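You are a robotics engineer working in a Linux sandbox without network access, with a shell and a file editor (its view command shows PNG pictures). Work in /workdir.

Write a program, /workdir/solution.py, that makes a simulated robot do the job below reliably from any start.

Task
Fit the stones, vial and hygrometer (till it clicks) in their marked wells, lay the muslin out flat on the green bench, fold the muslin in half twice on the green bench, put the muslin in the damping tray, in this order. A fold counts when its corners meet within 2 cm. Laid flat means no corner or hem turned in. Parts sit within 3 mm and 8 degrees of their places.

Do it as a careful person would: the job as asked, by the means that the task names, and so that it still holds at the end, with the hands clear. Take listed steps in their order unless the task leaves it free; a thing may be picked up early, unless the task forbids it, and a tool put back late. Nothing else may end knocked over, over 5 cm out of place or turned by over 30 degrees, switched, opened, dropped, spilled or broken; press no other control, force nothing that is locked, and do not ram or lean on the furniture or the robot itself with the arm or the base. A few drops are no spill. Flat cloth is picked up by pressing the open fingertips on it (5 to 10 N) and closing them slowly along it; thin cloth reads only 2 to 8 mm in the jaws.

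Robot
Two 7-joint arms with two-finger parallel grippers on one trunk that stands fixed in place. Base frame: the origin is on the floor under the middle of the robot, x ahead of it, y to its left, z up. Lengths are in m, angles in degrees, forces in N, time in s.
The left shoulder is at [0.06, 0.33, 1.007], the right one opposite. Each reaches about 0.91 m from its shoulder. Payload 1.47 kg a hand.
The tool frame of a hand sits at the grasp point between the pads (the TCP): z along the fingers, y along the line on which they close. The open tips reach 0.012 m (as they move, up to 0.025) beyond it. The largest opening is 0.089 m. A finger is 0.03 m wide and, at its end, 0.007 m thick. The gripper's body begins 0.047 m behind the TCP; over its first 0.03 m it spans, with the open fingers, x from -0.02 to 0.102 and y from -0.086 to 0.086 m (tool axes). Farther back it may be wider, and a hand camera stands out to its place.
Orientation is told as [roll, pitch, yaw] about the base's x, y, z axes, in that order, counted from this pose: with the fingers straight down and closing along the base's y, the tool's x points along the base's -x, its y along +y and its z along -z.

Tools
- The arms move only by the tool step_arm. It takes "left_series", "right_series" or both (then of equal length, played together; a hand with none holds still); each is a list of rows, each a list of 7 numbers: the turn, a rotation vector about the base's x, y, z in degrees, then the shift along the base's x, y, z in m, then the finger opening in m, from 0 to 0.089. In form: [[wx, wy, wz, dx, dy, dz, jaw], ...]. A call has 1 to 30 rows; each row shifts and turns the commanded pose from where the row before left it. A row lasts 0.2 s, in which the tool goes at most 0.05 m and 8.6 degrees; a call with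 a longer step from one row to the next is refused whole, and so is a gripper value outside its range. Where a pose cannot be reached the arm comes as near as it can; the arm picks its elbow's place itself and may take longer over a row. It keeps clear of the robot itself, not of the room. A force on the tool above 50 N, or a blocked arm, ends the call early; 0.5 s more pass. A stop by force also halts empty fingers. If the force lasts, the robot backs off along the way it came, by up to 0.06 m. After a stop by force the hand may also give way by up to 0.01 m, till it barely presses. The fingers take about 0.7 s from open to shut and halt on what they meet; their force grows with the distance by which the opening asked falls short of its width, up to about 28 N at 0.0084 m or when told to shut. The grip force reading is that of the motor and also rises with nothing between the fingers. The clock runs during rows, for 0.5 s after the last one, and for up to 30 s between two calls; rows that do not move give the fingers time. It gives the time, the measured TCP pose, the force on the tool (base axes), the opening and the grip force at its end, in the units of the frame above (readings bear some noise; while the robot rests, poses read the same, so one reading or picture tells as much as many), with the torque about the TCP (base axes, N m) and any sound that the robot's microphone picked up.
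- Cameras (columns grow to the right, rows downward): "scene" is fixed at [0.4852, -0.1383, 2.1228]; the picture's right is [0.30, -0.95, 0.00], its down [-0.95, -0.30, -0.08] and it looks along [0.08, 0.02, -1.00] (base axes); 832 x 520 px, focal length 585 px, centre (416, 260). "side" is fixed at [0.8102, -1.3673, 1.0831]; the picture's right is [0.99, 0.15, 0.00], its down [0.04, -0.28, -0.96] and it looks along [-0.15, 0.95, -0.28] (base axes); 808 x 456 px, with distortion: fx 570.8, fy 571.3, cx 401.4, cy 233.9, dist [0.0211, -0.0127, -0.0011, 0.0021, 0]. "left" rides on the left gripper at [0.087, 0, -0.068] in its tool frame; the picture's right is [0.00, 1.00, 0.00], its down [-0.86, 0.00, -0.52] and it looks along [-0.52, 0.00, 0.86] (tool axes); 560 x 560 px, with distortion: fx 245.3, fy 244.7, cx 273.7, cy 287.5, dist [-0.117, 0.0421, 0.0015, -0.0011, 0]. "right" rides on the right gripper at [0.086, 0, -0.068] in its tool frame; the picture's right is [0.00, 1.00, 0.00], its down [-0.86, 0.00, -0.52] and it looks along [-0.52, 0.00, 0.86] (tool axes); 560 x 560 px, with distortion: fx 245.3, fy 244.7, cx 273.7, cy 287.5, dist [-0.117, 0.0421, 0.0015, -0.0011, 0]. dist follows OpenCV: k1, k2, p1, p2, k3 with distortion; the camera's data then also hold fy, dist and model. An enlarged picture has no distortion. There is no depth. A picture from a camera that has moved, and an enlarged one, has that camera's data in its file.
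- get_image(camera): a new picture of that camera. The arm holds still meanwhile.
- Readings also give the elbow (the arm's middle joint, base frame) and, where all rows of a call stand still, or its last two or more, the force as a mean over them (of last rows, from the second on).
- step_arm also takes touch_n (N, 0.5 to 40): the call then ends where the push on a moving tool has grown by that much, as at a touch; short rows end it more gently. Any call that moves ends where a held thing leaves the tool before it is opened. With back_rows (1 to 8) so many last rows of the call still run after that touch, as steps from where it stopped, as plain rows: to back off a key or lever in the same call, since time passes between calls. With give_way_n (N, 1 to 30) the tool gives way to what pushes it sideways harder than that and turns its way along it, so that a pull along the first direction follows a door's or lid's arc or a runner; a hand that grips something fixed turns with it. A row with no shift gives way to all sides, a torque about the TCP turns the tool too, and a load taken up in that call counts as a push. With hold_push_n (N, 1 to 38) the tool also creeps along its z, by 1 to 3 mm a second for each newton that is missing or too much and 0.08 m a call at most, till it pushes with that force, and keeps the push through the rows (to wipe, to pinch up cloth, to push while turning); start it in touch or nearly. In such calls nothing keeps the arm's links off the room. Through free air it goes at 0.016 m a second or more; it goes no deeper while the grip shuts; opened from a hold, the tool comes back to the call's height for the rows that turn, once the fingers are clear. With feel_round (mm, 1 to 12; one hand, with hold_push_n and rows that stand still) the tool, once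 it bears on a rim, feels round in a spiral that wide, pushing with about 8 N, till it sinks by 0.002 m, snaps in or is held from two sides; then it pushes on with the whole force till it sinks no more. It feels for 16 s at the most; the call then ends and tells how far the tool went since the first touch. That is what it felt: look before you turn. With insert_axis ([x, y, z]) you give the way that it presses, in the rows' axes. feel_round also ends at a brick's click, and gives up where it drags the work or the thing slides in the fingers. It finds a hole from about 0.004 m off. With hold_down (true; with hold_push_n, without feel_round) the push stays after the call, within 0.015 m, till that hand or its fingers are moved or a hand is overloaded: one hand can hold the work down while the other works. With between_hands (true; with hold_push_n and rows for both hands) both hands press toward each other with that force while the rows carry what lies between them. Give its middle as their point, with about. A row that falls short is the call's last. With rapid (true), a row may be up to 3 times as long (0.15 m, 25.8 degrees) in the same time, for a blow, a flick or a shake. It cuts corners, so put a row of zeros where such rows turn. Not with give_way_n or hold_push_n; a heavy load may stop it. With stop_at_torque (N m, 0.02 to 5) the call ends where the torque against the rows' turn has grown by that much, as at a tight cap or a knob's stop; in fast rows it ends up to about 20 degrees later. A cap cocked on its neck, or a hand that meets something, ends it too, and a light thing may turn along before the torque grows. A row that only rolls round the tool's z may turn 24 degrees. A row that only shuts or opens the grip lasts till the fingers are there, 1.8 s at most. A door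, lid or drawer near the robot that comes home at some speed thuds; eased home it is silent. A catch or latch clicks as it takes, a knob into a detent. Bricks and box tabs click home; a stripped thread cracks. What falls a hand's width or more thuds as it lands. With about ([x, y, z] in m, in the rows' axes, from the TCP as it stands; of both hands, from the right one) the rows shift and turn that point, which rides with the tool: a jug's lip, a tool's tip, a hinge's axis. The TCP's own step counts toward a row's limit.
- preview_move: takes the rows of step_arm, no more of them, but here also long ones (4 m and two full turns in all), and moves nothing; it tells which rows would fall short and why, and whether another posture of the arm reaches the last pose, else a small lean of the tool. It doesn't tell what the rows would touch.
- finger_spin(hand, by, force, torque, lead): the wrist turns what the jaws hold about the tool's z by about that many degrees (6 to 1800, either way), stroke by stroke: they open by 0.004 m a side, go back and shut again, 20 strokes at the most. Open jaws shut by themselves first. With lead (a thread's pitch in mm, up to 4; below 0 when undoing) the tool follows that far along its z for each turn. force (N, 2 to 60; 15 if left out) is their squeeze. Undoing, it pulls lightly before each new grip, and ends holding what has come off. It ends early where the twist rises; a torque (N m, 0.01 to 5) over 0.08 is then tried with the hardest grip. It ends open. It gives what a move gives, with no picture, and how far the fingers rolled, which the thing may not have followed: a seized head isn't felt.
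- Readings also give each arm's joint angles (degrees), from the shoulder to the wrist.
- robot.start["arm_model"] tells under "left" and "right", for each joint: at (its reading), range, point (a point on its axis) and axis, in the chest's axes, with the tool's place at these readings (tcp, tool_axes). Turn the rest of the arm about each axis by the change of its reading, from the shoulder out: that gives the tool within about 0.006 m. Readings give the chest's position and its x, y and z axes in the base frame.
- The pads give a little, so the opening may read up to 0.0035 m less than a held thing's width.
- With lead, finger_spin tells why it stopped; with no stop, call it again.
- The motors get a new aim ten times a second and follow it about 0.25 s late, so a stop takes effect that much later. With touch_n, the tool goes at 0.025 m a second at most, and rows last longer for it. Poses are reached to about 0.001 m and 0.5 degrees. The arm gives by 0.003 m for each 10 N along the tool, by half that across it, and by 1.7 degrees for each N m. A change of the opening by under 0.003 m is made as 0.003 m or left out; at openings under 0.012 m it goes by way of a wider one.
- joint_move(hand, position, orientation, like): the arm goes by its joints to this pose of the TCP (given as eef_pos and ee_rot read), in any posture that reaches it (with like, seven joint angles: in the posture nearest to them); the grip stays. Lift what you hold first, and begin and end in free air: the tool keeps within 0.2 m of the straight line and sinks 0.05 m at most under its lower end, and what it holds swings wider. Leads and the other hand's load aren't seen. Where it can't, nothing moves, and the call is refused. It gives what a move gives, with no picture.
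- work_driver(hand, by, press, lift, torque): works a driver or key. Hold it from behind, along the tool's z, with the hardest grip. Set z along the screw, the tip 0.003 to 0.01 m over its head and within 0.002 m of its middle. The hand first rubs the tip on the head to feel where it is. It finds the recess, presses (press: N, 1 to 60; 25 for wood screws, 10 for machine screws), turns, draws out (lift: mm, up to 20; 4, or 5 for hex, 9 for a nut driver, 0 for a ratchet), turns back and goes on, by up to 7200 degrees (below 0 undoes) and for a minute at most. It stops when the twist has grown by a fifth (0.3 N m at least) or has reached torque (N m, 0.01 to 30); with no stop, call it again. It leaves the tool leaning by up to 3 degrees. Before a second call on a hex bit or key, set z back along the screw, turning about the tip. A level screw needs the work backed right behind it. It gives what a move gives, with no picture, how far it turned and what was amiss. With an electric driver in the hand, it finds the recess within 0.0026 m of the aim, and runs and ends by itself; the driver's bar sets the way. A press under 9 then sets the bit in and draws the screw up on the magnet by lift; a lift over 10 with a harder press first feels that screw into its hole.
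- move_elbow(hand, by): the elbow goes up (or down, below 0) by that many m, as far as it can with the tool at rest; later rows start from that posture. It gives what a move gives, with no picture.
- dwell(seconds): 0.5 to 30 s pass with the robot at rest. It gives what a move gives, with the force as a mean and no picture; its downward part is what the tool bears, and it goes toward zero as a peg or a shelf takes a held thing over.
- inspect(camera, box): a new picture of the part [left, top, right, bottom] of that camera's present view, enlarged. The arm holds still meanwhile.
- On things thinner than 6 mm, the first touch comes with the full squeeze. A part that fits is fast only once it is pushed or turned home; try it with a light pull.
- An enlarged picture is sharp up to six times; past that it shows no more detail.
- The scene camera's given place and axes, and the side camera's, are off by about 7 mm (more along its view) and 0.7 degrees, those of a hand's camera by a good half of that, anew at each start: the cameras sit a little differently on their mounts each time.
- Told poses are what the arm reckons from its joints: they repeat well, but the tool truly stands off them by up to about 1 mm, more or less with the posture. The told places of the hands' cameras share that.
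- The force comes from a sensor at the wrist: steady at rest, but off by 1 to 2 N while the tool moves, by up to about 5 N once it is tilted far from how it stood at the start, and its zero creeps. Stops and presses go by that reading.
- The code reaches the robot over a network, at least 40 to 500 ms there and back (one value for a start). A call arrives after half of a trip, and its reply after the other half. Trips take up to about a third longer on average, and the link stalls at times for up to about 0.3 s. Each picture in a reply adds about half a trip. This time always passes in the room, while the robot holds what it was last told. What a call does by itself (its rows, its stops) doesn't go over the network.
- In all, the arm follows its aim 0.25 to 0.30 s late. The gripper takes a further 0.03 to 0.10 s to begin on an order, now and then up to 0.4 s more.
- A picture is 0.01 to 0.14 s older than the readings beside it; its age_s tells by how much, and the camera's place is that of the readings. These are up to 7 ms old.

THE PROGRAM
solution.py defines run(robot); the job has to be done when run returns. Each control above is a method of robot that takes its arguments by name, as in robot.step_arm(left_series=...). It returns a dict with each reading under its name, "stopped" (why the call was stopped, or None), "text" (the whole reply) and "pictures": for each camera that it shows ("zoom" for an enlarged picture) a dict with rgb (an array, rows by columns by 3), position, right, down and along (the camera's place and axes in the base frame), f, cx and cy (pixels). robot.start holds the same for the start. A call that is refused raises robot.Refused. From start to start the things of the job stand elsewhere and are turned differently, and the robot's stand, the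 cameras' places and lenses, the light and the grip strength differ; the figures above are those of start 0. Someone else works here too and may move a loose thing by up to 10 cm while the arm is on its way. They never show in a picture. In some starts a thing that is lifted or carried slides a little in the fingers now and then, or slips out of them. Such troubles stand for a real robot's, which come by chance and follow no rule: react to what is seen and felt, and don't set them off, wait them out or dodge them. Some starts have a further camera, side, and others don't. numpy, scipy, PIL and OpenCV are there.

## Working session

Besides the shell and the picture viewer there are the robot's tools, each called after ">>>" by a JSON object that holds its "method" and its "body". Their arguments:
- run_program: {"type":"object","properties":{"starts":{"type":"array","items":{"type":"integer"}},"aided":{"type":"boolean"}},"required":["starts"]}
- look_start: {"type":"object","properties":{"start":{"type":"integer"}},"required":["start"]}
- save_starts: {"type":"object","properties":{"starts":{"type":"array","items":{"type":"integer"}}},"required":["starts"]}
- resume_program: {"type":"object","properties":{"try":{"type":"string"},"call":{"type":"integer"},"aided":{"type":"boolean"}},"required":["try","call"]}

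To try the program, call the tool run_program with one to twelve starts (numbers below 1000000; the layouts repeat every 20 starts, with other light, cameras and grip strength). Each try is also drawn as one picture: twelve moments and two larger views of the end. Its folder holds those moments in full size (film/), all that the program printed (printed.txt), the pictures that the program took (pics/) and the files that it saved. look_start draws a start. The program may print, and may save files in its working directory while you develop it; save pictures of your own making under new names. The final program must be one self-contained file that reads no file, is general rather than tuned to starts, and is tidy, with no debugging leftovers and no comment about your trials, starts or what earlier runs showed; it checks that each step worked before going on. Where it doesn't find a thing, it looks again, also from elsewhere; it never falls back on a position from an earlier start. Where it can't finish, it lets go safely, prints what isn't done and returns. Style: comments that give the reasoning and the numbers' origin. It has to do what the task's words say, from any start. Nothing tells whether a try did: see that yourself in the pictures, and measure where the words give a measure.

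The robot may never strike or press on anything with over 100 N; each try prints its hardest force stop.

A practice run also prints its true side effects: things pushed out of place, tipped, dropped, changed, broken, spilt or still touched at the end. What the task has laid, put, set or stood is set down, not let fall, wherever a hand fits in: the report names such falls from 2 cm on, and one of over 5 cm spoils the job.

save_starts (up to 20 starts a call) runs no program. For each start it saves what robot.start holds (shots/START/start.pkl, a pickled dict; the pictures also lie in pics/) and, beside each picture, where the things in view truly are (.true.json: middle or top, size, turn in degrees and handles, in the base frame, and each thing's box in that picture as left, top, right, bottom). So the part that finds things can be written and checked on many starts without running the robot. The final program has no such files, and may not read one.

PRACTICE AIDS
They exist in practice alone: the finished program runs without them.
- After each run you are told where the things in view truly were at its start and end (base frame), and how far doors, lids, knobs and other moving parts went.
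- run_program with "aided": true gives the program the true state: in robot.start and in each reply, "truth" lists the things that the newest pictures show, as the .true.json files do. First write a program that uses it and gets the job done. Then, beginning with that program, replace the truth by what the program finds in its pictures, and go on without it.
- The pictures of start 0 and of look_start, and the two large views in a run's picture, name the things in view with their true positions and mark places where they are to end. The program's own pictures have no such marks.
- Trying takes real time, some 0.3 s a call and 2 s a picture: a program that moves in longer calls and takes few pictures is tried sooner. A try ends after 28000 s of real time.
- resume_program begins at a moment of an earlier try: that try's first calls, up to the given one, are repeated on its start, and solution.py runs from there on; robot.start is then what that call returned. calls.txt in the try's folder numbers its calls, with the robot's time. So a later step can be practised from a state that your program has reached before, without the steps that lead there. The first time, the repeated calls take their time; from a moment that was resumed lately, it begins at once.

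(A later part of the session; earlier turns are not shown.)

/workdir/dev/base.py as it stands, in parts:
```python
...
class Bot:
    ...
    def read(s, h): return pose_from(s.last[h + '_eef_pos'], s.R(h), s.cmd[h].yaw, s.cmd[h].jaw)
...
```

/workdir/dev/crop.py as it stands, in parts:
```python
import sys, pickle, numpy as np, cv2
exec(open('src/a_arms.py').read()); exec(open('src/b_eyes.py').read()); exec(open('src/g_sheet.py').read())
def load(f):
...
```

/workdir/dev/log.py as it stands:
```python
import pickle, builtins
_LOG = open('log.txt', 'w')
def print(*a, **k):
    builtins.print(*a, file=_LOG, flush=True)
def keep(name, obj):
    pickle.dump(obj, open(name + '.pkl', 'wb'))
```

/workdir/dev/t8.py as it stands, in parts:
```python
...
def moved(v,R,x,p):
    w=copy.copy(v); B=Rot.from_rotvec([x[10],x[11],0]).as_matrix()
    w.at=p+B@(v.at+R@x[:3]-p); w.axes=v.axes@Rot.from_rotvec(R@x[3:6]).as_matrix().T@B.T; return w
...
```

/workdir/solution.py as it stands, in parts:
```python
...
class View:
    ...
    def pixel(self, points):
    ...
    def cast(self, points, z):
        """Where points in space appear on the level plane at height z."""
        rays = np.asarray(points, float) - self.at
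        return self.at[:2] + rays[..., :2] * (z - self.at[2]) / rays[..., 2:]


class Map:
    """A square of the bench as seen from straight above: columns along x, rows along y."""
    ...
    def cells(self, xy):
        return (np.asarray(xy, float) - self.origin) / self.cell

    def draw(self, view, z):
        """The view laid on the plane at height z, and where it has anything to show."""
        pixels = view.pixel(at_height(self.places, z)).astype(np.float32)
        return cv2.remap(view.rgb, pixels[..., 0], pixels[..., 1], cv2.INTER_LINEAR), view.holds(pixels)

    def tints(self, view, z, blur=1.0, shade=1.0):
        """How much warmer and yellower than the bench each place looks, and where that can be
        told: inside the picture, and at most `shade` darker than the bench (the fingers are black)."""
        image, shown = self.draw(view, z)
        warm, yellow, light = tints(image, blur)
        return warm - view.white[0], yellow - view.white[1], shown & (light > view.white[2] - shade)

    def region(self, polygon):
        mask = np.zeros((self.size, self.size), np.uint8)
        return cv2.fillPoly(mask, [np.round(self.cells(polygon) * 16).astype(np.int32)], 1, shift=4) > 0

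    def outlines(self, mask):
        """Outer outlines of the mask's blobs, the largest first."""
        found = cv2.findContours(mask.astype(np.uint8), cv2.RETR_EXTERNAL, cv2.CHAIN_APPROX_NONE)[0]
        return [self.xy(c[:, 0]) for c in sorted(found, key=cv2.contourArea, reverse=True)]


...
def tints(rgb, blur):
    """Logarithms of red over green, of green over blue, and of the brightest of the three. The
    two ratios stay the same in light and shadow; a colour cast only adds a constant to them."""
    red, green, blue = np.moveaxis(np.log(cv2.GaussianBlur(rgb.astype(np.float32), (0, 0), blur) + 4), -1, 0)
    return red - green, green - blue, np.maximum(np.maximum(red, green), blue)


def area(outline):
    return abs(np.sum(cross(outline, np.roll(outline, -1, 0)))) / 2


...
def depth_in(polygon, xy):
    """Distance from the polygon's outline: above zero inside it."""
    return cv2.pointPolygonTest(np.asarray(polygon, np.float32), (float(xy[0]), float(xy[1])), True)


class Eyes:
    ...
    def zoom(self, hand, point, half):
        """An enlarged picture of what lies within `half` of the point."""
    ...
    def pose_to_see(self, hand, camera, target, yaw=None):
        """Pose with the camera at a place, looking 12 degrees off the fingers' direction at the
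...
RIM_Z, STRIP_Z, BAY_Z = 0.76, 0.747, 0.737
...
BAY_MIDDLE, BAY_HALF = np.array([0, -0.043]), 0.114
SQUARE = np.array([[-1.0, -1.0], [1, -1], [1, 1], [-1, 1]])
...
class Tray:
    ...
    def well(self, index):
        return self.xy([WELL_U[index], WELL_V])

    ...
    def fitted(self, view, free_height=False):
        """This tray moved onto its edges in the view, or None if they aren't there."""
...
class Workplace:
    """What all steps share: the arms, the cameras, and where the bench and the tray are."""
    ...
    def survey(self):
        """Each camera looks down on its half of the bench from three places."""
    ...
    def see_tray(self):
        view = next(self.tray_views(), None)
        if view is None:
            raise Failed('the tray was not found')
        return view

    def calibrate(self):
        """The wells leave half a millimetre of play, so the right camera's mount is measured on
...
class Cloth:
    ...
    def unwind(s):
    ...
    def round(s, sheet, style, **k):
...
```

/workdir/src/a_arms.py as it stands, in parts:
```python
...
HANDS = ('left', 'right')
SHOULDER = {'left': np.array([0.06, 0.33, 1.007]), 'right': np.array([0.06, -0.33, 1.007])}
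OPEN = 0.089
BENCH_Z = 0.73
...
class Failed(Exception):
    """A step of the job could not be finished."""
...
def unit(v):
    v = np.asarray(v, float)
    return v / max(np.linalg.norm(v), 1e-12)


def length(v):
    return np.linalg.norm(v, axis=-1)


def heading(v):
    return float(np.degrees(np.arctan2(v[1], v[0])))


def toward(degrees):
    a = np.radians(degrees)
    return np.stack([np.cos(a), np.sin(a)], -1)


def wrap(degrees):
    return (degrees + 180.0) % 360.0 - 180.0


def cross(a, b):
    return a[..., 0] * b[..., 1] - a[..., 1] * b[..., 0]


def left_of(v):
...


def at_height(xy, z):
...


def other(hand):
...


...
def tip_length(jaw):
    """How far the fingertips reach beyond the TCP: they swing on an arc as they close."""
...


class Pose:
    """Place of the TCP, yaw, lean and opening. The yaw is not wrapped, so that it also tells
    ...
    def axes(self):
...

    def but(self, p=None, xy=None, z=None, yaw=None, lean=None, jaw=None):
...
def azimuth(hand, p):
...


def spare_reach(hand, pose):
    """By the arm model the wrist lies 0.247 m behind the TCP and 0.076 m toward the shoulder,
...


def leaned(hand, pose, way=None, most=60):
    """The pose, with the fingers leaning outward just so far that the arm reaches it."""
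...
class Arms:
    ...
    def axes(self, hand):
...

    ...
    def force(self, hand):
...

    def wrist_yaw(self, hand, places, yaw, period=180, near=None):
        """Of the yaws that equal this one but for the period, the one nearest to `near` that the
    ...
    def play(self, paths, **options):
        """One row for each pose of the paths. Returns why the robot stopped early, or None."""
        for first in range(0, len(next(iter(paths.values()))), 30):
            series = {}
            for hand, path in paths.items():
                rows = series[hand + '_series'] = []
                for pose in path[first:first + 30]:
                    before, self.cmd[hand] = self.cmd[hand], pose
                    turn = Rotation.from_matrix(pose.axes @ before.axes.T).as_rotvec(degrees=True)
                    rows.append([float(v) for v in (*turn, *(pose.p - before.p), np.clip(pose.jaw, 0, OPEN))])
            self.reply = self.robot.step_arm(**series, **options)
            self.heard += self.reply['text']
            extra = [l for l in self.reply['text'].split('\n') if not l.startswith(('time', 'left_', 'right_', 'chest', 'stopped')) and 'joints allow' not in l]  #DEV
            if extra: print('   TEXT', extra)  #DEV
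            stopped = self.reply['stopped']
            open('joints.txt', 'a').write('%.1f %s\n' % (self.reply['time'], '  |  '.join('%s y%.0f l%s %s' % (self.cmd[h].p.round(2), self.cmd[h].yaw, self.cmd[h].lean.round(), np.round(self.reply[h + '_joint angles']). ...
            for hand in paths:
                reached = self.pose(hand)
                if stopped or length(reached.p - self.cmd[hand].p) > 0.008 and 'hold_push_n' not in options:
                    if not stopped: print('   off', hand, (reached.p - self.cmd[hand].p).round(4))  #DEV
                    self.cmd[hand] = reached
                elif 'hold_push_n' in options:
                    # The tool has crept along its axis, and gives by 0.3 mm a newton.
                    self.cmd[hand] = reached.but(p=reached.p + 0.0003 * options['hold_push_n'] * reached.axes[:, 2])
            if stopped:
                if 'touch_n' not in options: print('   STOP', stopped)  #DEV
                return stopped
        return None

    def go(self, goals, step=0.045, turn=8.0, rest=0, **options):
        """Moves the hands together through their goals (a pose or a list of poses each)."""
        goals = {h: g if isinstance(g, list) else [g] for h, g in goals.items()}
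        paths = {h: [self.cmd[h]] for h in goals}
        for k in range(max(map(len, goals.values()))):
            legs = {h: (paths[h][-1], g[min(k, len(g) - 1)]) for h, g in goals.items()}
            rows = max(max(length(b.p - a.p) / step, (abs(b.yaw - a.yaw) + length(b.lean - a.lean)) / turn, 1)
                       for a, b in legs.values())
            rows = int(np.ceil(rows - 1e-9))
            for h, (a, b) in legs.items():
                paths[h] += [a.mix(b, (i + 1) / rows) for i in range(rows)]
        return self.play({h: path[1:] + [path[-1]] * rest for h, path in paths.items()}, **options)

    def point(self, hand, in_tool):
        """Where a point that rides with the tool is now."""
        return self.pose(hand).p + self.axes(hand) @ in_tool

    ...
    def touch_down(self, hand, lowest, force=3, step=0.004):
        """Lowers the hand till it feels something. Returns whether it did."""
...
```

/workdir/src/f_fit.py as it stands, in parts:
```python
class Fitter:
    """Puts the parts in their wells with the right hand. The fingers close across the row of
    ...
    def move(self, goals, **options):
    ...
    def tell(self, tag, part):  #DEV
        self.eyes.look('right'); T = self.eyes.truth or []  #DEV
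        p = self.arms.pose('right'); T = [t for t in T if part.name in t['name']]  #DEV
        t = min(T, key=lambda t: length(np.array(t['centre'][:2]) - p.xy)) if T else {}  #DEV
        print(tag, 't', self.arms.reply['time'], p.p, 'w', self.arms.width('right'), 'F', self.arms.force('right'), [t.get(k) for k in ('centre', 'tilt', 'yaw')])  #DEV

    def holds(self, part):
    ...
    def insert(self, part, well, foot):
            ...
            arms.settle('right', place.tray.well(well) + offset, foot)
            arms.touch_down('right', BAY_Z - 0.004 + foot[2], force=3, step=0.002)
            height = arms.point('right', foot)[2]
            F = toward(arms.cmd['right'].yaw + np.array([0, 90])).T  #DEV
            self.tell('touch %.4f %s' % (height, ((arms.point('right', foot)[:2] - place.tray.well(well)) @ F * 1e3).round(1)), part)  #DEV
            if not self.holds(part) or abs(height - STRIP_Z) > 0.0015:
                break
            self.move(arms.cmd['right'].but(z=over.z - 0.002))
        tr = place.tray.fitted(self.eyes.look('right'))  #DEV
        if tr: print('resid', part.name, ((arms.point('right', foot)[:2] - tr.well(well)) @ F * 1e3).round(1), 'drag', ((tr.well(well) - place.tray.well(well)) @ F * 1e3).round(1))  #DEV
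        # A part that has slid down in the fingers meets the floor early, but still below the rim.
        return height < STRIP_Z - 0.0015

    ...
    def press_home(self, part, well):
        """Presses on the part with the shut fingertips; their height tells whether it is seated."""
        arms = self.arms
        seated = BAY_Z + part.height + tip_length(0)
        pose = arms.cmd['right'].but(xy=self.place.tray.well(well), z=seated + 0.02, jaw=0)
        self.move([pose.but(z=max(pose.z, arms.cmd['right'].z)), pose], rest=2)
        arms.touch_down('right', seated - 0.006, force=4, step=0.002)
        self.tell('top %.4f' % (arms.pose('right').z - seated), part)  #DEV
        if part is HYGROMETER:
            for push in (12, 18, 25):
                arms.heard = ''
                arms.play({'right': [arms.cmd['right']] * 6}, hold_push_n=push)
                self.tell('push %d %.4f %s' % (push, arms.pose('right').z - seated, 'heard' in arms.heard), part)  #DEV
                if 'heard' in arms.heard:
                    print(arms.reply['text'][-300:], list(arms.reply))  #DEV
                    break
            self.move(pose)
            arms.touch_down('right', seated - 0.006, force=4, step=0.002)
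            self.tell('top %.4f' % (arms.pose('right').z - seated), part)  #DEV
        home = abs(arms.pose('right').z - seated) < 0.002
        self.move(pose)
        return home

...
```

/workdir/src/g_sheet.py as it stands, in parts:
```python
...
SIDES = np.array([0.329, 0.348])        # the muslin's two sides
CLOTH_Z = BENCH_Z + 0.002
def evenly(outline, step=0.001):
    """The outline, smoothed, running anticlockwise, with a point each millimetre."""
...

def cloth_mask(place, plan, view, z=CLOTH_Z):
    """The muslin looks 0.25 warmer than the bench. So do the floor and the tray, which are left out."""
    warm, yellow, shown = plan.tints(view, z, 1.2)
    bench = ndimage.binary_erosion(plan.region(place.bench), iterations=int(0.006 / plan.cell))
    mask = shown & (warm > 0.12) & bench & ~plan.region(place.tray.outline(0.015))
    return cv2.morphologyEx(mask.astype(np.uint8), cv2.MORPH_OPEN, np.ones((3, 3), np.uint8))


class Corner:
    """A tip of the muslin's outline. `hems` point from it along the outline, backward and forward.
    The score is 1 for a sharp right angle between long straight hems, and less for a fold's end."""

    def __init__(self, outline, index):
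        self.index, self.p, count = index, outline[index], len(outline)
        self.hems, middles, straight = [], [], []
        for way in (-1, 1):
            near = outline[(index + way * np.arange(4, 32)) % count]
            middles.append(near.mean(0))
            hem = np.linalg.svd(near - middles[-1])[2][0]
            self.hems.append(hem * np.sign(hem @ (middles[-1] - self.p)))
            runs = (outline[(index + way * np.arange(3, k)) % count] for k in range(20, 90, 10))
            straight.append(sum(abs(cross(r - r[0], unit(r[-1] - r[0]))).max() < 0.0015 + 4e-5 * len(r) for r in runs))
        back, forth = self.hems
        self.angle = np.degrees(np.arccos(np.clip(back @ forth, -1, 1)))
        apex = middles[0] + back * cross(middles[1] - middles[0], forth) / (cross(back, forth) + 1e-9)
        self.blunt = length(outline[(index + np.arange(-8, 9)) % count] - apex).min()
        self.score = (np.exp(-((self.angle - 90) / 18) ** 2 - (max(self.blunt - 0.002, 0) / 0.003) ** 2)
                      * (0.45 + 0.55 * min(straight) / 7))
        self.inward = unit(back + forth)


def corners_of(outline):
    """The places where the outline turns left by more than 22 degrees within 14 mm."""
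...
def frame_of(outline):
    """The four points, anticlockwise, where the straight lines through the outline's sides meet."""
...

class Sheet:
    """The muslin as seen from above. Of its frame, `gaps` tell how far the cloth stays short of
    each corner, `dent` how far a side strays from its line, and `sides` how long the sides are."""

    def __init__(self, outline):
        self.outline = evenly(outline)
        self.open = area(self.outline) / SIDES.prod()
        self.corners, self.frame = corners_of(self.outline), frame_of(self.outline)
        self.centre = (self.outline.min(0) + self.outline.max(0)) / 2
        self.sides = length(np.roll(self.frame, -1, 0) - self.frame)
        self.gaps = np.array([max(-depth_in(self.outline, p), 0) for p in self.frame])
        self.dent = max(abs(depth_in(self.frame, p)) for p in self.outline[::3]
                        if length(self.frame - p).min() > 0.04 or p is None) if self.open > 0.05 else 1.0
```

View /workdir/v/c.png

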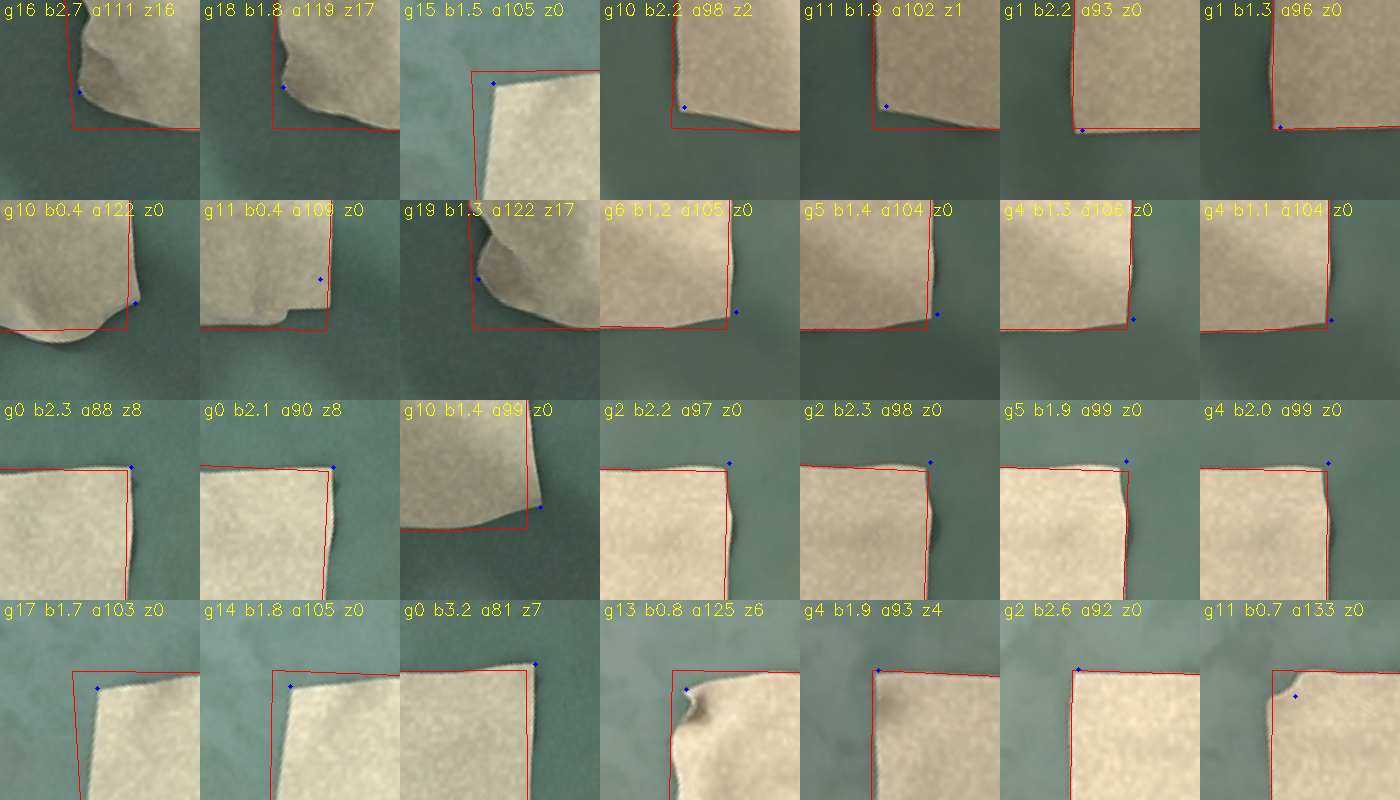

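```bash
cd /workdir; python - <<'EOF'
s = open('src/a_arms.py').read()
old = s[s.index("            for hand in paths:\n                reached = self.pose(hand)"):s.index("    def go(self")]
new = '''            push = options.get('hold_push_n', 0)
            if not stopped and not push and any(length(self.pose(h).p - self.cmd[h].p) > 0.008 for h in paths):
                stopped = 'the arm fell short'
            if stopped or push:
                for hand in paths:
                    # A pushing tool has crept along its axis, and gives by 0.3 mm a newton.
                    reached = self.pose(hand)
                    self.cmd[hand] = reached.but(p=reached.p + 0.0003 * push * (not stopped) * reached.axes[:, 2])
            if stopped:
                if 'touch_n' not in options or 'touch' not in stopped: print('   STOP', self.reply['time'], stopped)  #DEV
                return stopped
        return None

'''
s = s.replace(old, new)
s = s.replace('''    def point(self, hand, in_tool):''', '''    def unwind(self, hand):
        """While the upper arm stands upright, joints 1 and 3 can drift against each other toward
        their stops. This turns them back; it needs free air round the hand."""
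        pose = self.pose(hand)
        if abs(self.reply[hand + '_joint angles'][2]) > 50 and pose.z > 0.95:
            print('   unwind', hand, self.reply[hand + '_joint angles'])  #DEV
            try:
                self.reply = self.robot.joint_move(hand=hand, position=pose.p.tolist(),
                                                   orientation=list(self.reply[hand + '_ee_rot']),
                                                   like=[azimuth(hand, pose.p), 0, 0, 110, 0, 75, 0])
            except self.robot.Refused:
                print('   REFUSED')  #DEV
                return
            self.cmd[hand] = self.pose(hand)

    def point(self, hand, in_tool):''')
open('src/a_arms.py', 'w').write(s)

s = open('src/g_sheet.py').read()
old = s[s.index("def cloth_mask"):s.index("class Corner")]
new = '''def cloth_mask(place, plan, view):
    """Where the view shows the muslin, and where it could. The muslin looks 0.25 warmer than the
    bench. So do the floor and the tray, which are left out."""
    warm, _, shown = plan.tints(view, CLOTH_Z, 1.2, shade=1.3)
    shown &= ndimage.binary_erosion(plan.region(place.bench), iterations=int(0.006 / plan.cell))
    shown &= ~plan.region(place.tray.outline(0.015))
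    mask = (shown & (warm > 0.12)).astype(np.uint8)
    return cv2.morphologyEx(mask, cv2.MORPH_OPEN, np.ones((3, 3), np.uint8)) > 0, shown


'''
s = s.replace(old, new)
s = s[:s.index('class Sheet:')] + '''class Sheet:
    """The muslin as seen from above. `open` is the share of its area that shows. Of its frame,
    `gaps` tell how far the cloth stays short of each corner, `dent` how far a side strays from
    its line, and `size` the lengths of the two short and the two long sides."""

    def __init__(self, outline):
        self.outline = evenly(outline)
        self.open = area(self.outline) / SIDES.prod()
        self.corners, self.frame = corners_of(self.outline), frame_of(self.outline)
        self.centre = (self.outline.min(0) + self.outline.max(0)) / 2
        self.gaps = np.array([max(-depth_in(self.outline, p), 0) for p in self.frame])
        self.dent = max((abs(depth_in(self.frame, p)) for p in self.outline[::3]
                         if length(self.frame - p).min() > 0.04), default=1.0)
        sides = length(np.roll(self.frame, -1, 0) - self.frame)
        self.size = np.array(sorted((sides[0::2], sides[1::2]), key=sum))

    def flat_within(self, gap):
        """Whether no corner is drawn in by more than the gap, and no hem by about as much."""
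        return self.gaps.max() <= gap and self.dent <= gap and (self.size.T >= SIDES - gap).all()
'''
open('src/g_sheet.py', 'w').write(s)
EOF
cat > src/h_cloth.py <<'EOF'


# ---------------------------------------------------------------- handling the muslin

PARKED = {'left': Pose([0.40, 0.50, 1.0], 180, jaw=OPEN), 'right': Pose([0.40, -0.50, 1.0], 180, jaw=OPEN)}
LET_GO_Z = 0.762                # the shut fingertips are then 7 mm over the bench


class Pinch:
    """Both fingertips land on the cloth, `jaw` apart about `middle`, and raise a pleat as they
    close. With `draw`, the finger that `way` points to stands still and the other comes to it."""

    def __init__(self, hand, middle, way, jaw, draw=True, floor=BENCH_Z):
        self.hand, self.middle, self.way, self.jaw = hand, np.array(middle, float), unit(way), jaw
        self.draw, self.floor, self.yaw = draw, floor, None

    @property
    def pleat(self):
        return self.middle + self.draw * self.jaw / 2 * self.way

    def pose(self, above):
        """The fingertips so far above the cloth. The hand leans only about the line on which it
        closes, so that both tips come down together."""
        across = left_of(self.way)
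        across = across if across @ (self.middle - SHOULDER[self.hand][:2]) > 0 else -across
        pose = leaned(self.hand, Pose([*self.middle, 0.76 + above], self.yaw or 0, jaw=self.jaw), across, most=25)
        z = pose.axes[:, 2]
        tips = at_height(self.middle, self.floor + 0.002 + above + 0.015 * length(z[:2]))
        return pose.but(p=tips - tip_length(self.jaw) * z)

    def way_now(self, pose):
        return toward(heading(self.way) + pose.yaw - self.yaw)


def apart(a, b):
    """Distance between two convex outlines (or lines) that don't cross."""
    return min(-depth_in(one, p) for one, two in ((a, b), (b, a)) for p in two)


def footprint(xy, yaw):
    """What a gripper and its camera cover, seen from above."""
    return xy + np.array([[0.04, -0.09], [0.04, 0.09], [-0.125, 0.09], [-0.125, -0.09]]) @ toward(np.array([yaw, yaw + 90]))


class Handler:
    """Sees, pinches, carries and lets go of the muslin. It is worked on between the tray and the
    bench's left edge, about the line y = middle."""

    def __init__(self, place):
        self.place, self.arms, self.eyes = place, place.arms, place.eyes
        # Nearer than 0.30 m the arms would meet the trunk.
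        self.near = max(place.bench[:, 0].min() + 0.04, 0.30)
        # The vial stands as high as the gripper's body comes down, which reaches 0.125 m out.
        self.vial = place.tray.well(3)
        low, high = max(place.tray.outline(0.04)[:, 1].max(), self.vial[1] + 0.115), place.bench[:, 1].max() - 0.02
        self.middle, self.room = min((low + high) / 2, max(0.1, low + 0.21)), high - low
        self.expected = None
        print('band', round(low, 3), round(high, 3), 'middle', round(self.middle, 3), 'near', round(self.near, 3))  #DEV

    def travel(self, goals):
        """The hands rise and go to their goals, while the other hand makes room."""
        goals = {hand: goals.get(hand, [PARKED[hand]]) for hand in HANDS}
        for _ in range(2):
            now = self.arms.cmd
            stopped = self.arms.go({h: [now[h].but(z=max(now[h].z, 0.86))] + goals[h] for h in HANDS}, step=0.048)
            if not stopped:
                return True
            self.arms.go({hand: now[hand].but(z=max(now[hand].z, 1.0)) for hand in HANDS})
            for hand in HANDS:
                self.arms.unwind(hand)
        return False

    def look_at(self, hand, xy):
        """Takes the camera 0.5 m above xy, but no farther out than the arm can hold it upright."""
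        out = xy - SHOULDER[hand][:2]
        camera = at_height(SHOULDER[hand][:2] + unit(out) * np.clip(length(out), 0.42, 0.56), BENCH_Z + 0.5)
        self.travel({hand: [self.eyes.pose_to_see(hand, camera, at_height(xy, BENCH_Z))]})
        for each in HANDS:
            self.arms.unwind(each)

    def blob(self, view, plan):
        found = plan.outlines(cloth_mask(self.place, plan, view)[0])
        return found[0] if found and area(found[0]) > 0.004 else None

    def search(self):
        """Looks for the muslin in wide views, over one part of the bench after another."""
        plan = Map(self.place.bench.mean(0), 0.75, 0.003)
        for hand, x, y in (('left', 0.55, 0.25), ('right', 0.55, -0.05), ('left', 0.75, 0.1), ('right', 0.7, -0.4)):
            self.look_at(hand, np.array([x, y]))
            outline = self.blob(self.eyes.look(hand), plan)
            if outline is not None:
                return outline.mean(0)
        raise Failed('the muslin was not found on the bench')

    def look(self):
        """The muslin, seen whole. The right camera is the better measured one."""
        for _ in range(5):
            xy = self.search() if self.expected is None else self.expected
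            hand = 'left' if xy[1] > self.middle + 0.1 else 'right'
            self.look_at(hand, xy)
            # This part of the picture is free of the fingers.
            view = self.eyes.look(hand, [100, 10, 450, 360])
            outline = self.blob(view, Map(xy, 0.4, 0.001))
            self.expected = None if outline is None else (outline.min(0) + outline.max(0)) / 2
            if outline is not None and view.holds(view.pixel(at_height(outline, CLOTH_Z)), 6).all():
                sheet = Sheet(outline)
                report(self, view, sheet)  #DEV
                return sheet
            print('   look again')  #DEV
        raise Failed('the muslin could not be seen whole')

    def shift_seen(self, hand, sheet, xy, half):
        """How far the sheet lies off where it was seen, by a close look round xy; None if it has moved."""
        near, wide = Map(xy, half, 0.001), Map(xy, half + 0.02, 0.001)
        mask, shown = cloth_mask(self.place, near, self.eyes.zoom(hand, at_height(xy, CLOTH_Z), 1.2 * half))
        seen, known = (np.where(m, 1, -1).astype(np.float32) for m in (mask, wide.region(sheet.outline)))
        agree = cv2.matchTemplate(known, seen * shown, cv2.TM_CCORR) / max(shown.sum(), 1)
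        shifts = 0.02 - 0.001 * np.indices(agree.shape)[::-1].reshape(2, -1).T
        # Along a straight hem any shift fits; the smallest is taken.
        best = np.argmax(agree.ravel() - 2 * length(shifts))
        print('   shift', hand, (shifts[best] * 1e3).round(), agree.ravel()[best].round(2))  #DEV
        return shifts[best] if agree.ravel()[best] > 0.75 and length(shifts[best]) < 0.017 else None

    def arrange(self, pinches):
        """Chooses the yaws. Returns whether the hands reach and keep clear of the tray and each other."""
        for pinch in pinches:
            if (spare_reach(pinch.hand, pinch.pose(0.06)) < 0.012 or length(pinch.middle - self.vial) < 0.11
                    or depth_in(self.place.tray.outline(), pinch.middle) > -0.04 or pinch.middle[0] < 0.25):
                return False
        if len(pinches) == 1:
            pinch, = pinches
            pinch.yaw = self.arms.wrist_yaw(pinch.hand, pinch.middle, heading(pinch.way) + 90,
                                            near=azimuth(pinch.hand, pinch.middle) + 180)
            return True
        left, right = pinches
        turn = wrap(90 - heading(left.pleat - right.pleat))
        if abs(turn) > 70 or apart(*(np.array([SHOULDER[p.hand][:2], p.pleat]) for p in pinches)) < 0.16:
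            return False
        options = []
        for pinch, side in zip(pinches, (1, -1)):
            # The wrist has to hold the yaw here, and all along the way on which the cloth is laid.
            later = [azimuth(pinch.hand, [x, self.middle + side * y]) - turn for x in (0.3, 0.75) for y in (0.08, 0.2)]
            stops = [azimuth(pinch.hand, pinch.middle), *later]
            yaws = heading(pinch.way) + 90 + 180 * np.arange(-2, 4)
            options.append(yaws[(yaws > max(stops) + 10) & (yaws < min(stops) + 350)])

        def room(yaws):
            return min(apart(footprint(left.pleat, yaws[0]), footprint(right.pleat, yaws[1])), 0.1)

        yaws = max(itertools.product(*options), key=lambda y: room(y) - 1e-5 * sum(abs(np.array(y) - 180)), default=None)
        if yaws is None or room(yaws) < 0.025:
            return False
        left.yaw, right.yaw = yaws
        return True

    def land(self, pinches, sheet, half=0.06):
        """Sets the fingertips on the cloth. Returns False if it isn't where it was seen."""
        arms = self.arms
        if not self.travel({p.hand: [p.pose(0.14).but(jaw=OPEN), p.pose(0.06).but(jaw=OPEN)] for p in pinches}):
            return False
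        for pinch in pinches:
            shift = self.shift_seen(pinch.hand, sheet, pinch.middle, half)
            if shift is None:
                return False
            pinch.middle += shift
        arms.go({p.hand: [p.pose(0.04), p.pose(0.012)] for p in pinches}, step=0.02)
        return all(arms.touch_down(p.hand, p.pose(-0.01).z) for p in pinches)

    def pinch(self, pinches, sheet, layers=1, push=8, half=0.06):
        """Pinches and lifts by 3 cm. Each layer in the pleat reads 2 mm. Returns whether all hold."""
        arms = self.arms
        if not self.land(pinches, sheet, half):
            return False
        paths = {}
        for pinch in pinches:
            pose, drawn = arms.cmd[pinch.hand], pinch.pleat - pinch.middle
            jaws = [pinch.jaw] * 3 + [*np.linspace(pinch.jaw, 0.014, 7)[1:], 0, 0]
            paths[pinch.hand] = [pose.but(jaw=jaw, xy=pose.xy + (1 - jaw / pinch.jaw) * drawn) for jaw in jaws]
        arms.play(paths, hold_push_n=push)
        arms.go({p.hand: arms.cmd[p.hand].but(z=arms.cmd[p.hand].z + 0.03) for p in pinches})
        print('   widths', [arms.width(p.hand) for p in pinches], [p.middle.round(3).tolist() for p in pinches], [round(p.yaw) for p in pinches])  #DEV
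        if all(arms.width(p.hand) > 0.002 * layers - 0.0012 for p in pinches):
            return True
        self.let_go(pinches, smooth=True)
        return False

    def carry(self, pinches, stations, **options):
        """Moves through the stations (a pose for each hand). If the cloth slips from a hand or an
        arm is stopped, what is still held is set down in the middle. Returns whether all went well."""
        arms = self.arms
        stopped = arms.go({p.hand: [station[p.hand] for station in stations] for p in pinches}, **options)
        if not stopped and all(arms.width(p.hand) > 0.0005 for p in pinches):
            return True
        print('   LOST', stopped, [arms.width(p.hand) for p in pinches])  #DEV
        middle = np.mean([arms.cmd[p.hand].xy for p in pinches], 0)
        over = {p.hand: arms.cmd[p.hand].but(xy=arms.cmd[p.hand].xy - middle + [0.5, self.middle], lean=(0, 0),
                                             z=max(arms.cmd[p.hand].z, 1.0)) for p in pinches}
        arms.go({hand: [arms.cmd[hand].but(z=pose.z), leaned(hand, pose), leaned(hand, pose.but(z=0.78))]
                 for hand, pose in over.items()}, step=0.03)
        self.let_go(pinches)
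        self.expected = None
        return False

    def let_go(self, pinches, smooth=False, then=None):
        """Opens as the pinch closed, backward. To smooth, the fingertips press meanwhile and so
        spread the pleat, whose crease would stay otherwise; `then` is a last stroke for each hand."""
        arms, paths = self.arms, {}
        for pinch in pinches:
            if smooth:
                arms.touch_down(pinch.hand, pinch.floor + 0.015, force=2.5)
            pose = arms.cmd[pinch.hand]
            back = -pinch.way_now(pose) * pinch.draw / 2
            path = [pose] * 2 * smooth + [pose.but(jaw=jaw, xy=pose.xy + jaw * back)
                                          for jaw in np.linspace(0.014, pinch.jaw + 0.004, 6)]
            if then:
                path += [path[-1].but(xy=path[-1].xy + part * then[pinch.hand]) for part in np.linspace(0.2, 1, 5)]
            paths[pinch.hand] = path
        arms.play(paths, **({'hold_push_n': 4} if smooth else {}))
        arms.go({p.hand: arms.cmd[p.hand].but(z=0.82) for p in pinches}, step=0.02)
EOF
cat > src/i_flatten.py <<'EOF'


# ---------------------------------------------------------------- laying the muslin out

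def tip_pinch(hand, corner):
    """Across a tip of the outline, 15 mm in from it: a pinch on the tip itself creases it inward."""
    return Pinch(hand, corner.p + 0.035 * corner.inward, corner.inward, 0.04)


def hem_pinch(hand, sheet, corner, partner):
    """Along the hem that runs from the corner to its partner, the fingers' edge flush with it and the
    outer pad 8 mm from the other hem. This pleat can be spread flat again, and tucks no hem under."""
    way = unit(partner - corner)
    inward = left_of(way) * np.sign(cross(way, sheet.centre - corner))
    along, across = (sheet.outline - corner) @ way, (sheet.outline - corner) @ inward
    hem = np.median(np.r_[0, across[(abs(along - 0.033) < 0.02) & (across < 0.04)]])
    side = np.median(np.r_[0, along[(abs(across - hem - 0.016) < 0.008) & (along < 0.06)]])
    return Pinch(hand, corner + (side + SKIP + 0.021) * way + (hem + INSET) * inward, way, 0.042)


class Flattener:
    """Hung from two points and dragged onto the bench, the muslin shows its true corners at the
    trailing end. Once two neighbouring corners are held, it comes down flat."""

    def __init__(self, handler):
        self.handler, self.arms, self.random = handler, handler.arms, np.random.default_rng(0)

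    def drag_out(self, sheet):
        """One hand lifts the muslin clear by a tip and drags it out aslant, into reach of both hands."""
        handler, arms = self.handler, self.arms
        tips = sorted(sheet.corners, key=lambda c: -c.score - self.random.normal(0, 0.15))
        options = [tip_pinch(hand, tip) for hand in HANDS for tip in tips]
        options += [Pinch(hand, sheet.outline.mean(0), [0, 1], 0.04) for hand in HANDS]
        pinch = next((p for p in options if handler.arrange([p])), None)
        if pinch is None:
            raise Failed('the muslin is out of reach')
        if not handler.pinch([pinch], sheet):
            return
        hand, held = pinch.hand, arms.cmd[pinch.hand]
        side = 1 if hand == 'left' else -1
        first = np.array([handler.near + 0.09, handler.middle - side * 0.17])
        last = np.array([handler.near + 0.34, handler.middle + side * 0.19])
        yaw = np.clip(held.yaw, azimuth(hand, last) + 60, azimuth(hand, last) + 300)
        top, end = leaned(hand, Pose([*first, 1.22], yaw)), leaned(hand, Pose([*last, LET_GO_Z + 0.003], yaw))
        if (handler.carry([pinch], [{hand: held.but(z=0.88)}, {hand: top}], rest=2)
                and handler.carry([pinch], [{hand: end}], step=0.035)):
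            handler.let_go([pinch])
            handler.expected = (first + last) / 2

    def lay(self, pinches, sheet, on_hem):
        """Hangs the muslin from both hands, draws it taut and lays it down without turning it over."""
        handler, arms = self.handler, self.arms
        if not handler.pinch(pinches, sheet):
            return
        held = {hand: arms.cmd[hand] for hand in HANDS}
        line = held['left'].xy - held['right'].xy
        ahead = 1 if cross(line, sheet.outline.mean(0) - held['right'].xy) > 0 else -1
        turn = wrap(90 - heading(line))

        def station(xy, z, span, part=1.0):
            half = toward(heading(line) + part * turn) * span / 2
            return {hand: leaned(hand, Pose([*(xy + side * half), z], held[hand].yaw + part * turn), way=(1, 0))
                    for hand, side in zip(HANDS, (1, -1))}

        here, slack = np.array([0.5, handler.middle]), length(line) - 0.015
        between = (here + held['right'].xy + line / 2) / 2
        if not handler.carry(pinches, [{hand: held[hand].but(z=0.85) for hand in HANDS},
                                       station(between, 0.99, slack, 0.5), station(here, 1.13, slack)]):
            return
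        arms.go(station(here, 1.13, max(slack, min(0.42, handler.room - 0.04))), step=0.005, touch_n=2.5)
        span = length(arms.cmd['left'].xy - arms.cmd['right'].xy) - 0.006
        print('   span', round(span, 3), [arms.width(h) for h in HANDS])  #DEV
        # The way down is 0.42 m long, so that the last 8 cm drag the whole cloth straight.
        start = np.array([handler.near - 0.01 if ahead > 0 else max(handler.near, 0.34) + 0.43, handler.middle])
        way = [(0.03, 1.055), (0.09, 1.025), (0.36, 0.80), (0.41, 0.778), (0.42, LET_GO_Z)]
        if BACK: way = way[:3] + [(0.428, 0.782), (0.42, LET_GO_Z)]  #DEV
        if (handler.carry(pinches, [station(start, 1.13, span)], rest=2)
                and handler.carry(pinches, [station(start + [ahead * x, 0], z, span) for x, z in way], step=0.03)):
            strokes = {hand: np.array([ahead * 0.01, side * 0.015]) for hand, side in zip(HANDS, (1, -1))}
            handler.let_go(pinches, smooth=on_hem, then=on_hem and strokes)
            handler.expected = start + [ahead * 0.27, 0]
        note('hem' if on_hem else 'rough', '>' if ahead > 0 else '<')  #DEV

    def best_pair(self, sheet):
        """The two pinches most likely to hold neighbouring corners, and whether they lie on one hem."""
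        options = []
        for a, b in itertools.permutations(sheet.corners, 2):
            distance, way = length(b.p - a.p), unit(b.p - a.p)
            inward = left_of(way) * np.sign(cross(way, sheet.centre - a.p))
            on_hem = (sheet.open > 0.55 and 0.27 < distance < 0.37
                      and min(a.inward @ unit(inward + way), b.inward @ unit(inward - way)) > 0.88)
            # Tips more than 0.4 m apart are the ends of a diagonal, and would only give a triangle.
            score = (a.score + b.score + 2 * a.score * b.score * np.exp(-((distance - 0.33) / 0.04) ** 2)
                     + 0.5 * on_hem - (distance > 0.4) + min(distance, 0.3) + self.random.normal(0, 0.05))
            if distance > 0.2 and way[1] < 0:
                pinches = ([hem_pinch('left', sheet, a.p, b.p), hem_pinch('right', sheet, b.p, a.p)] if on_hem
                           else [tip_pinch('left', a), tip_pinch('right', b)])
                options.append((score, pinches, on_hem))
        options.sort(key=lambda option: -option[0])
        return next((option[1:] for option in options if self.handler.arrange(option[1])), None)

    def faulty_hem(self, sheet):
        """Pinches on the near or the far hem, whichever has the worse corner."""
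        worst = np.argmax(sheet.gaps)
        partner = max(sheet.frame[[worst - 1, worst - 3]], key=lambda p: abs(p[1] - sheet.frame[worst, 1]))
        a, b = sorted((sheet.frame[worst], partner), key=lambda p: -p[1])
        pinches = [hem_pinch('left', sheet, a, b), hem_pinch('right', sheet, b, a)]
        return (pinches, True) if self.handler.arrange(pinches) else None

    def iron(self, sheet, index):
        """Creases from earlier pinches draw a corner in. The shut fingertips press 7 cm inside it;
        one stands and holds the cloth, while the other wipes out to where the corner belongs."""
        corner = sheet.frame[index]
        hems = np.array([unit(sheet.frame[k] - corner) for k in (index - 1, index - 3)])
        tip = sheet.outline[np.argmin(length(sheet.outline - corner))]
        way = unit(np.maximum(hems @ (tip - corner), 0.001) @ hems)
        for hand in HANDS if corner[1] > self.handler.middle else HANDS[::-1]:
            pinch = Pinch(hand, corner + 0.012 * hems.sum(0) + 0.058 * way, way, 0.0)
            if self.handler.arrange([pinch]):
                if self.handler.land([pinch], sheet, half=0.08):
                    pose = self.arms.cmd[hand]
                    path = [pose.but(jaw=jaw, xy=pose.xy - jaw / 2 * way) for jaw in np.linspace(0.012, 0.075, 12)]
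                    self.arms.play({hand: [pose] * 3 + path}, hold_push_n=8)
                    self.arms.go({hand: self.arms.cmd[hand].but(z=0.82)}, step=0.02)
                note('iron', '%s%s' % ('nf'[int(corner[0] > sheet.centre[0])], hand[0]))  #DEV
                return

    def run(self):
        """Works till the muslin lies flat, and returns it as seen then."""
        best, stalls, mended, ironed = 0.0, 0, 0, []
        for _ in range(45):
            sheet = self.handler.look()
            # A tip that is tucked under leaves a gap of 10 mm or more.
            if sheet.flat_within(0.007 if mended < 2 else 0.009):
                return sheet
            pair = None
            if sheet.open > 0.93 and sheet.flat_within(0.028):
                todo = [k for k in np.argsort(-sheet.gaps) if sheet.gaps[k] > 0.007
                        and sum(length(p - sheet.frame[k]) < 0.1 for p in ironed) < 2]
                if todo:
                    ironed.append(sheet.frame[todo[0]])
                    self.iron(sheet, todo[0])
                    continue
                pair, mended = self.faulty_hem(sheet), mended + 1
            else:
                stalls = 0 if sheet.open > best + 0.04 else stalls + 1
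                best = max(best, sheet.open)
            pair, ironed = pair or stalls < 3 and self.best_pair(sheet), []
            if pair:
                self.lay(pair[0], sheet, pair[1])
            else:
                # Where laying gains nothing, one hand shakes the folds up anew.
                self.drag_out(sheet)
                note('one')  #DEV
                best, stalls = 0.0, 0
        raise Failed('the muslin would not lie flat')
EOF
cat > src/j_fold.py <<'EOF'


# ---------------------------------------------------------------- folding the muslin

class Folder:
    """The muslin is pinched on its middle line and lifted, so that both halves hang side by side
    with their corners together, and is then laid down doubled. No corner is touched."""

    def __init__(self, handler):
        self.handler, self.arms, self.place = handler, handler.arms, handler.place

    def drape(self, pinches, hanging, end, ahead, run=0.225, floor=BENCH_Z, clear=0.0):
        """Lays the `hanging` length down along `ahead`, the held fold coming to lie at `end`."""
        arms = self.arms
        held = {p.hand: arms.cmd[p.hand] for p in pinches}
        middle = np.mean([pose.xy for pose in held.values()], 0)
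        if len(pinches) == 2:
            turn = wrap(heading(ahead) - 90 - heading(held['left'].xy - held['right'].xy))
        else:
            (hand, pose), = held.items()
            turn = arms.wrist_yaw(hand, [pose.xy, end - run * ahead, end], heading(ahead) + 90) - pose.yaw
        rotation = toward(np.array([turn, turn + 90]))

        def station(back, z, lean=0):
            return {hand: leaned(hand, Pose([*(end - back * ahead + (pose.xy - middle) @ rotation), floor + z],
                                            pose.yaw + turn, -lean * ahead)) for hand, pose in held.items()}

        # The hanging ends swing 3 cm clear. They touch down while the hands move on, so that they
        # trail. At the end the fingers lean back by 25 degrees, for the fold to fall onto its side.
        top = hanging + 0.035
        lifted = [{hand: leaned(hand, pose.but(z=BENCH_Z + z)) for hand, pose in held.items()} for z in (top + clear,)]
        down = [station(0.87 * run, top - 0.04), station(0.6 * run, top - 0.06),
                station(0.155 * run, 0.05, 25), station(0, 0.034, 25)]
        if not (self.handler.carry(pinches, lifted + [station(run, top + clear), station(run, top)], step=0.03, turn=6, rest=3)
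                and self.handler.carry(pinches, down, step=0.025)):
            return False
        for pinch in pinches:
            # The finger that lies on the fold is the one to move.
            pinch.draw, pinch.way = True, pinch.way * np.sign(pinch.way_now(arms.cmd[pinch.hand]) @ ahead)
        self.handler.let_go(pinches)
        self.handler.expected = end - hanging / 2 * ahead
        return True

    def halved(self, sheet, size):
        """Whether the sheet is the rectangle of this size. Layers that miss each other by 14 mm
        make it 7 mm wider; a layer that is turned under or rumpled makes it smaller or uneven."""
        excess = sheet.size.T - np.sort(size)
        print('   excess', (excess * 1e3).round().tolist())  #DEV
        return excess.max() < 0.011 and excess.min() > -0.012 and sheet.dent < 0.01 and sheet.gaps.max() < 0.016

    def fold(self, sheet, hands, layers):
        """Two hands halve the flat sheet at its side hems; one hand halves the strip at its centre.
        Returns the folded sheet and its size, or None."""
        handler = self.handler
        for push in (8, 8, 10):
            middles = (sheet.frame + np.roll(sheet.frame, -1, 0)) / 2
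            lines = middles[:2] - middles[2:]
            k = np.argmax(abs(lines[:, 1])) if len(hands) == 2 else np.argmin(length(lines))
            line = unit(lines[k]) * np.sign(lines[k, 1])
            reach = (length(lines[k]) / 2 - 0.018) * (len(hands) - 1)
            pinches = [Pinch(hand, middles.mean(0) + side * reach * line, left_of(line), 0.045, draw=False)
                       for hand, side in zip(hands, (1, -1))]
            if not handler.arrange(pinches):
                return None
            if handler.pinch(pinches, sheet, layers, push, half=0.06 if len(hands) == 2 else 0.12):
                end = np.array([handler.near + 0.11, handler.middle])
                return handler.look() if self.drape(pinches, length(lines[1 - k]) / 2, end, np.array([-1.0, 0])) else None
            before, sheet = sheet, handler.look()
            if abs(sheet.size - before.size).max() > 0.01:
                return None
        return None

    def fold_twice(self, sheet):
        """Returns the muslin folded in four, or None if a fold didn't come out true."""
        long_across = np.ptp(sheet.frame @ left_of(unit(sheet.frame[1] - sheet.frame[0]))) if False else None
        lines = sheet.frame[1:3] - sheet.frame[:2]
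        across = np.argmax(abs(lines[:, 1]))
        width, depth = SIDES[::-1] if length(lines[across] - np.diff(np.roll(sheet.frame, -2, 0), axis=0)[across]) / 2 > SIDES.mean() else SIDES
        strip = self.fold(sheet, HANDS, 1)
        note('fold1')  #DEV
        if strip is None or not self.halved(strip, [depth / 2, width]):
            return None
        packet = self.fold(strip, ['right'], 2)
        note('fold2')  #DEV
        return packet if packet is not None and self.halved(packet, SIDES / 2) else None

    def stow(self, packet):
        """Hangs the packet from its last fold, which holds all four layers, and lays it in the bay."""
        handler, place = self.handler, self.place
        place.see_tray()
        for push in (8, 8, 10):
            middles = (packet.frame + np.roll(packet.frame, -1, 0)) / 2
            k = np.argmin(middles[:, 0])
            across = middles[k - 2] - middles[k]
            pinch = Pinch('right', middles[k] + (STOW + 0.017) * unit(across), across, 0.034)
            if handler.arrange([pinch]) and handler.pinch([pinch], packet, 2, push):
                break
            packet = handler.look()
        else:
            return False
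        # The hand leans ahead: never toward the vial, nor toward its own shoulder.
        tray = place.tray
        bay = tray.xy(BAY_MIDDLE)
        ahead = max(tray.frame[0], -tray.frame[0], -tray.frame[1], key=lambda way: way @ (bay - SHOULDER['right'][:2]))
        pinch.floor = BAY_Z
        return self.drape([pinch], length(across), bay + 0.08 * ahead, ahead, run=0.185, floor=BAY_Z, clear=0.08)
EOF
python - <<'EOF'
s = open('/workdir/src/j_fold.py').read()
a = s.index("        long_across ="); b = s.index("        strip = self.fold(sheet, HANDS, 1)")
s = s[:a] + '''        extent = np.sort(abs(np.diff(sheet.frame[[0, 1, 2, 3, 0]], axis=0)), 0)[2:].mean(0)
        depth, width = SIDES if extent[1] > extent[0] else SIDES[::-1]
''' + s[b:]
open('/workdir/src/j_fold.py', 'w').write(s)
s = open('/workdir/src/a_arms.py').read()
if 'itertools' not in s: s = 'import itertools\n\n' + s
open('/workdir/src/a_arms.py', 'w').write(s)
EOF
cat > dev/report.py <<'EOF'

PLANS, NOTES = [], []
def note(*a):
    NOTES.append(''.join(a))
def report(handler, v, sheet, z=None):
    T = [t for t in handler.eyes.truth or [] if t['name'] == 'muslin']; t = T[0] if T else {}
    tag = ' '.join(NOTES); NOTES.clear(); z = z or CLOTH_Z
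    plan = Map(sheet.centre, 0.24, 0.001); im = plan.draw(v, z)[0]
    C = np.array(t.get('own_corners', np.zeros((0, 3))))
    for p in C: cv2.circle(im, tuple(map(int, plan.cells(v.cast(p, z)))), 3, (0, 0, 255), -1)
    im = np.ascontiguousarray(im[::-1])
    for c in sheet.corners:
        if c.score > 0.1:
            u = plan.cells(c.p).astype(int); cv2.putText(im, '%.1f' % c.score, (int(u[0]) - 12, int(480 - u[1]) - 6), 0, 0.6, (255, 0, 0), 2)
    cv2.putText(im, '%s a%.2f' % (tag, sheet.open), (5, 26), 0, 0.9, (255, 255, 0), 2)
    PLANS.append(cv2.resize(im, (375, 375), interpolation=cv2.INTER_AREA))
    S = PLANS + [PLANS[0] * 0] * (-len(PLANS) % 4)
    cv2.imwrite('plans.png', np.vstack([np.hstack(S[i:i + 4]) for i in range(0, len(S), 4)])[..., ::-1])
    mm = lambda a: (np.asarray(a) * 1e3).round().astype(int).tolist()
    order = np.argsort((np.arctan2(*(sheet.frame - sheet.centre).T[::-1]) + np.pi))
    pairs = mm(sorted(length(a - b) for a, b in itertools.combinations(C, 2))) if len(C) else ''
    print('LOOK', len(PLANS), tag, 't%.0f' % handler.arms.reply['time'], 'a%.2f' % sheet.open, t.get('lies_open'), 'size', mm(sheet.size.ravel()), 'gaps', mm(sheet.gaps[order]), 'dent', mm(sheet.dent), 'true', pairs)
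    pic = dict(v.picture); pic.pop('rgb')
    keep('look%d' % len(PLANS), dict(view=v.__dict__ | dict(tool=v.tool.__dict__, picture=pic), truth=t, outline=sheet.outline, tag=tag))

LAYOUTS = np.array([[0.473, -0.455], [0.417, -0.452], [0.374, -0.443], [0.383, -0.423], [0.398, -0.531], [0.411, -0.387], [0.469, -0.233], [0.39, -0.42], [0.374, -0.465], [0.467, -0.307], [0.421, -0.522], [0.342, -0.477], [0.431, -0.475], [0.435, -0.273], [0.369, -0.479], [0.499, -0.283], [0.413, -0.336], [0.5, -0.389], [0.449, -0.397], [0.474, -0.303]])
def layout(place): return int(np.argmin(length(LAYOUTS - place.tray.centre)))
EOF
cat > dev/run2.py <<'EOF'

def run(robot):
    import traceback
    global SKIP, INSET, BACK, STOW
    try:
        place = Workplace(robot)
        place.survey()
        place.calibrate()
        L = layout(place)
        SKIP, INSET, BACK = [(0.008, 0.014, False), (0.005, 0.012, False), (0.008, 0.012, True)][L % 3]
        STOW = (0.005, -0.004)[L % 2]
        print('layout', L, SKIP, INSET, BACK, STOW)
        Fitter(place).run()
        place.see_tray()
        handler = Handler(place)
        for _ in range(2):
            sheet = Flattener(handler).run()
            folder = Folder(handler)
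            packet = folder.fold_twice(sheet)
            if packet is not None: break
        if packet is not None:
            print('stow', folder.stow(packet)); note('tray')
            handler.look_at('right', place.tray.centre)
            v = place.eyes.zoom('right', at_height(place.tray.centre, BAY_Z), 0.24)
            report(handler, v, Sheet(evenly(evenly(place.tray.xy(BAY_MIDDLE + BAY_HALF * SQUARE).repeat(20, 0)))), BAY_Z)
        handler.travel({})
    except Exception:
        print(traceback.format_exc())
EOF
python - <<'EOF'
s = open('/workdir/src/f_fit.py').read()
s = s.replace("""                self.tell('push %d %.4f %s' % (push, arms.pose('right').z - seated, 'heard' in arms.heard), part)  #DEV
                if 'heard' in arms.heard:
                    print(arms.reply['text'][-300:], list(arms.reply))  #DEV
                    break
""", """                print('push', push, 'snap' in arms.heard)  #DEV
                if 'snap' in arms.heard:
                    break
""")
s = s.replace("""        self.eyes.look('right'); T = self.eyes.truth or []  #DEV
        p = self.arms.pose('right'); T = [t for t in T if part.name in t['name']]  #DEV
        t = min(T, key=lambda t: length(np.array(t['centre'][:2]) - p.xy)) if T else {}  #DEV
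        print(tag, 't', self.arms.reply['time'], p.p, 'w', self.arms.width('right'), 'F', self.arms.force('right'), [t.get(k) for k in ('centre', 'tilt', 'yaw')])  #DEV
""", """        print(part.name, tag, 't', self.arms.reply['time'], 'w', self.arms.width('right'))  #DEV
""")
a = s.index("        tr = place.tray.fitted(self.eyes.look('right'))  #DEV"); b = s.index("        # A part that has slid down")
s = s[:a] + s[b:]
open('/workdir/src/f_fit.py', 'w').write(s)
EOF
grep -h -B1 -A1 "heard" runs/012_start41/log.txt | cut -c1-400 | head; cat dev/log.py src/[a-j]_*.py dev/report.py dev/run2.py > solution.py; python -m pyflakes solution.py 2>&1 | head
```

```text
push 12 0.0012 False t 190.2 [ 0.5075 -0.3222  0.7845] w 0.0 F [-3.1 -0.8 12. ] [[0.508, -0.322, 0.749], 0, -1.0]
   TEXT ['heard: snap']
push 18 -0.0001 False t 192.3 [ 0.5072 -0.3227  0.7832] w 0.0 F [-7.3 -3.2 18.5] [[0.507, -0.322, 0.748], 0, -1.0]
python3.13: No module named pyflakes
```

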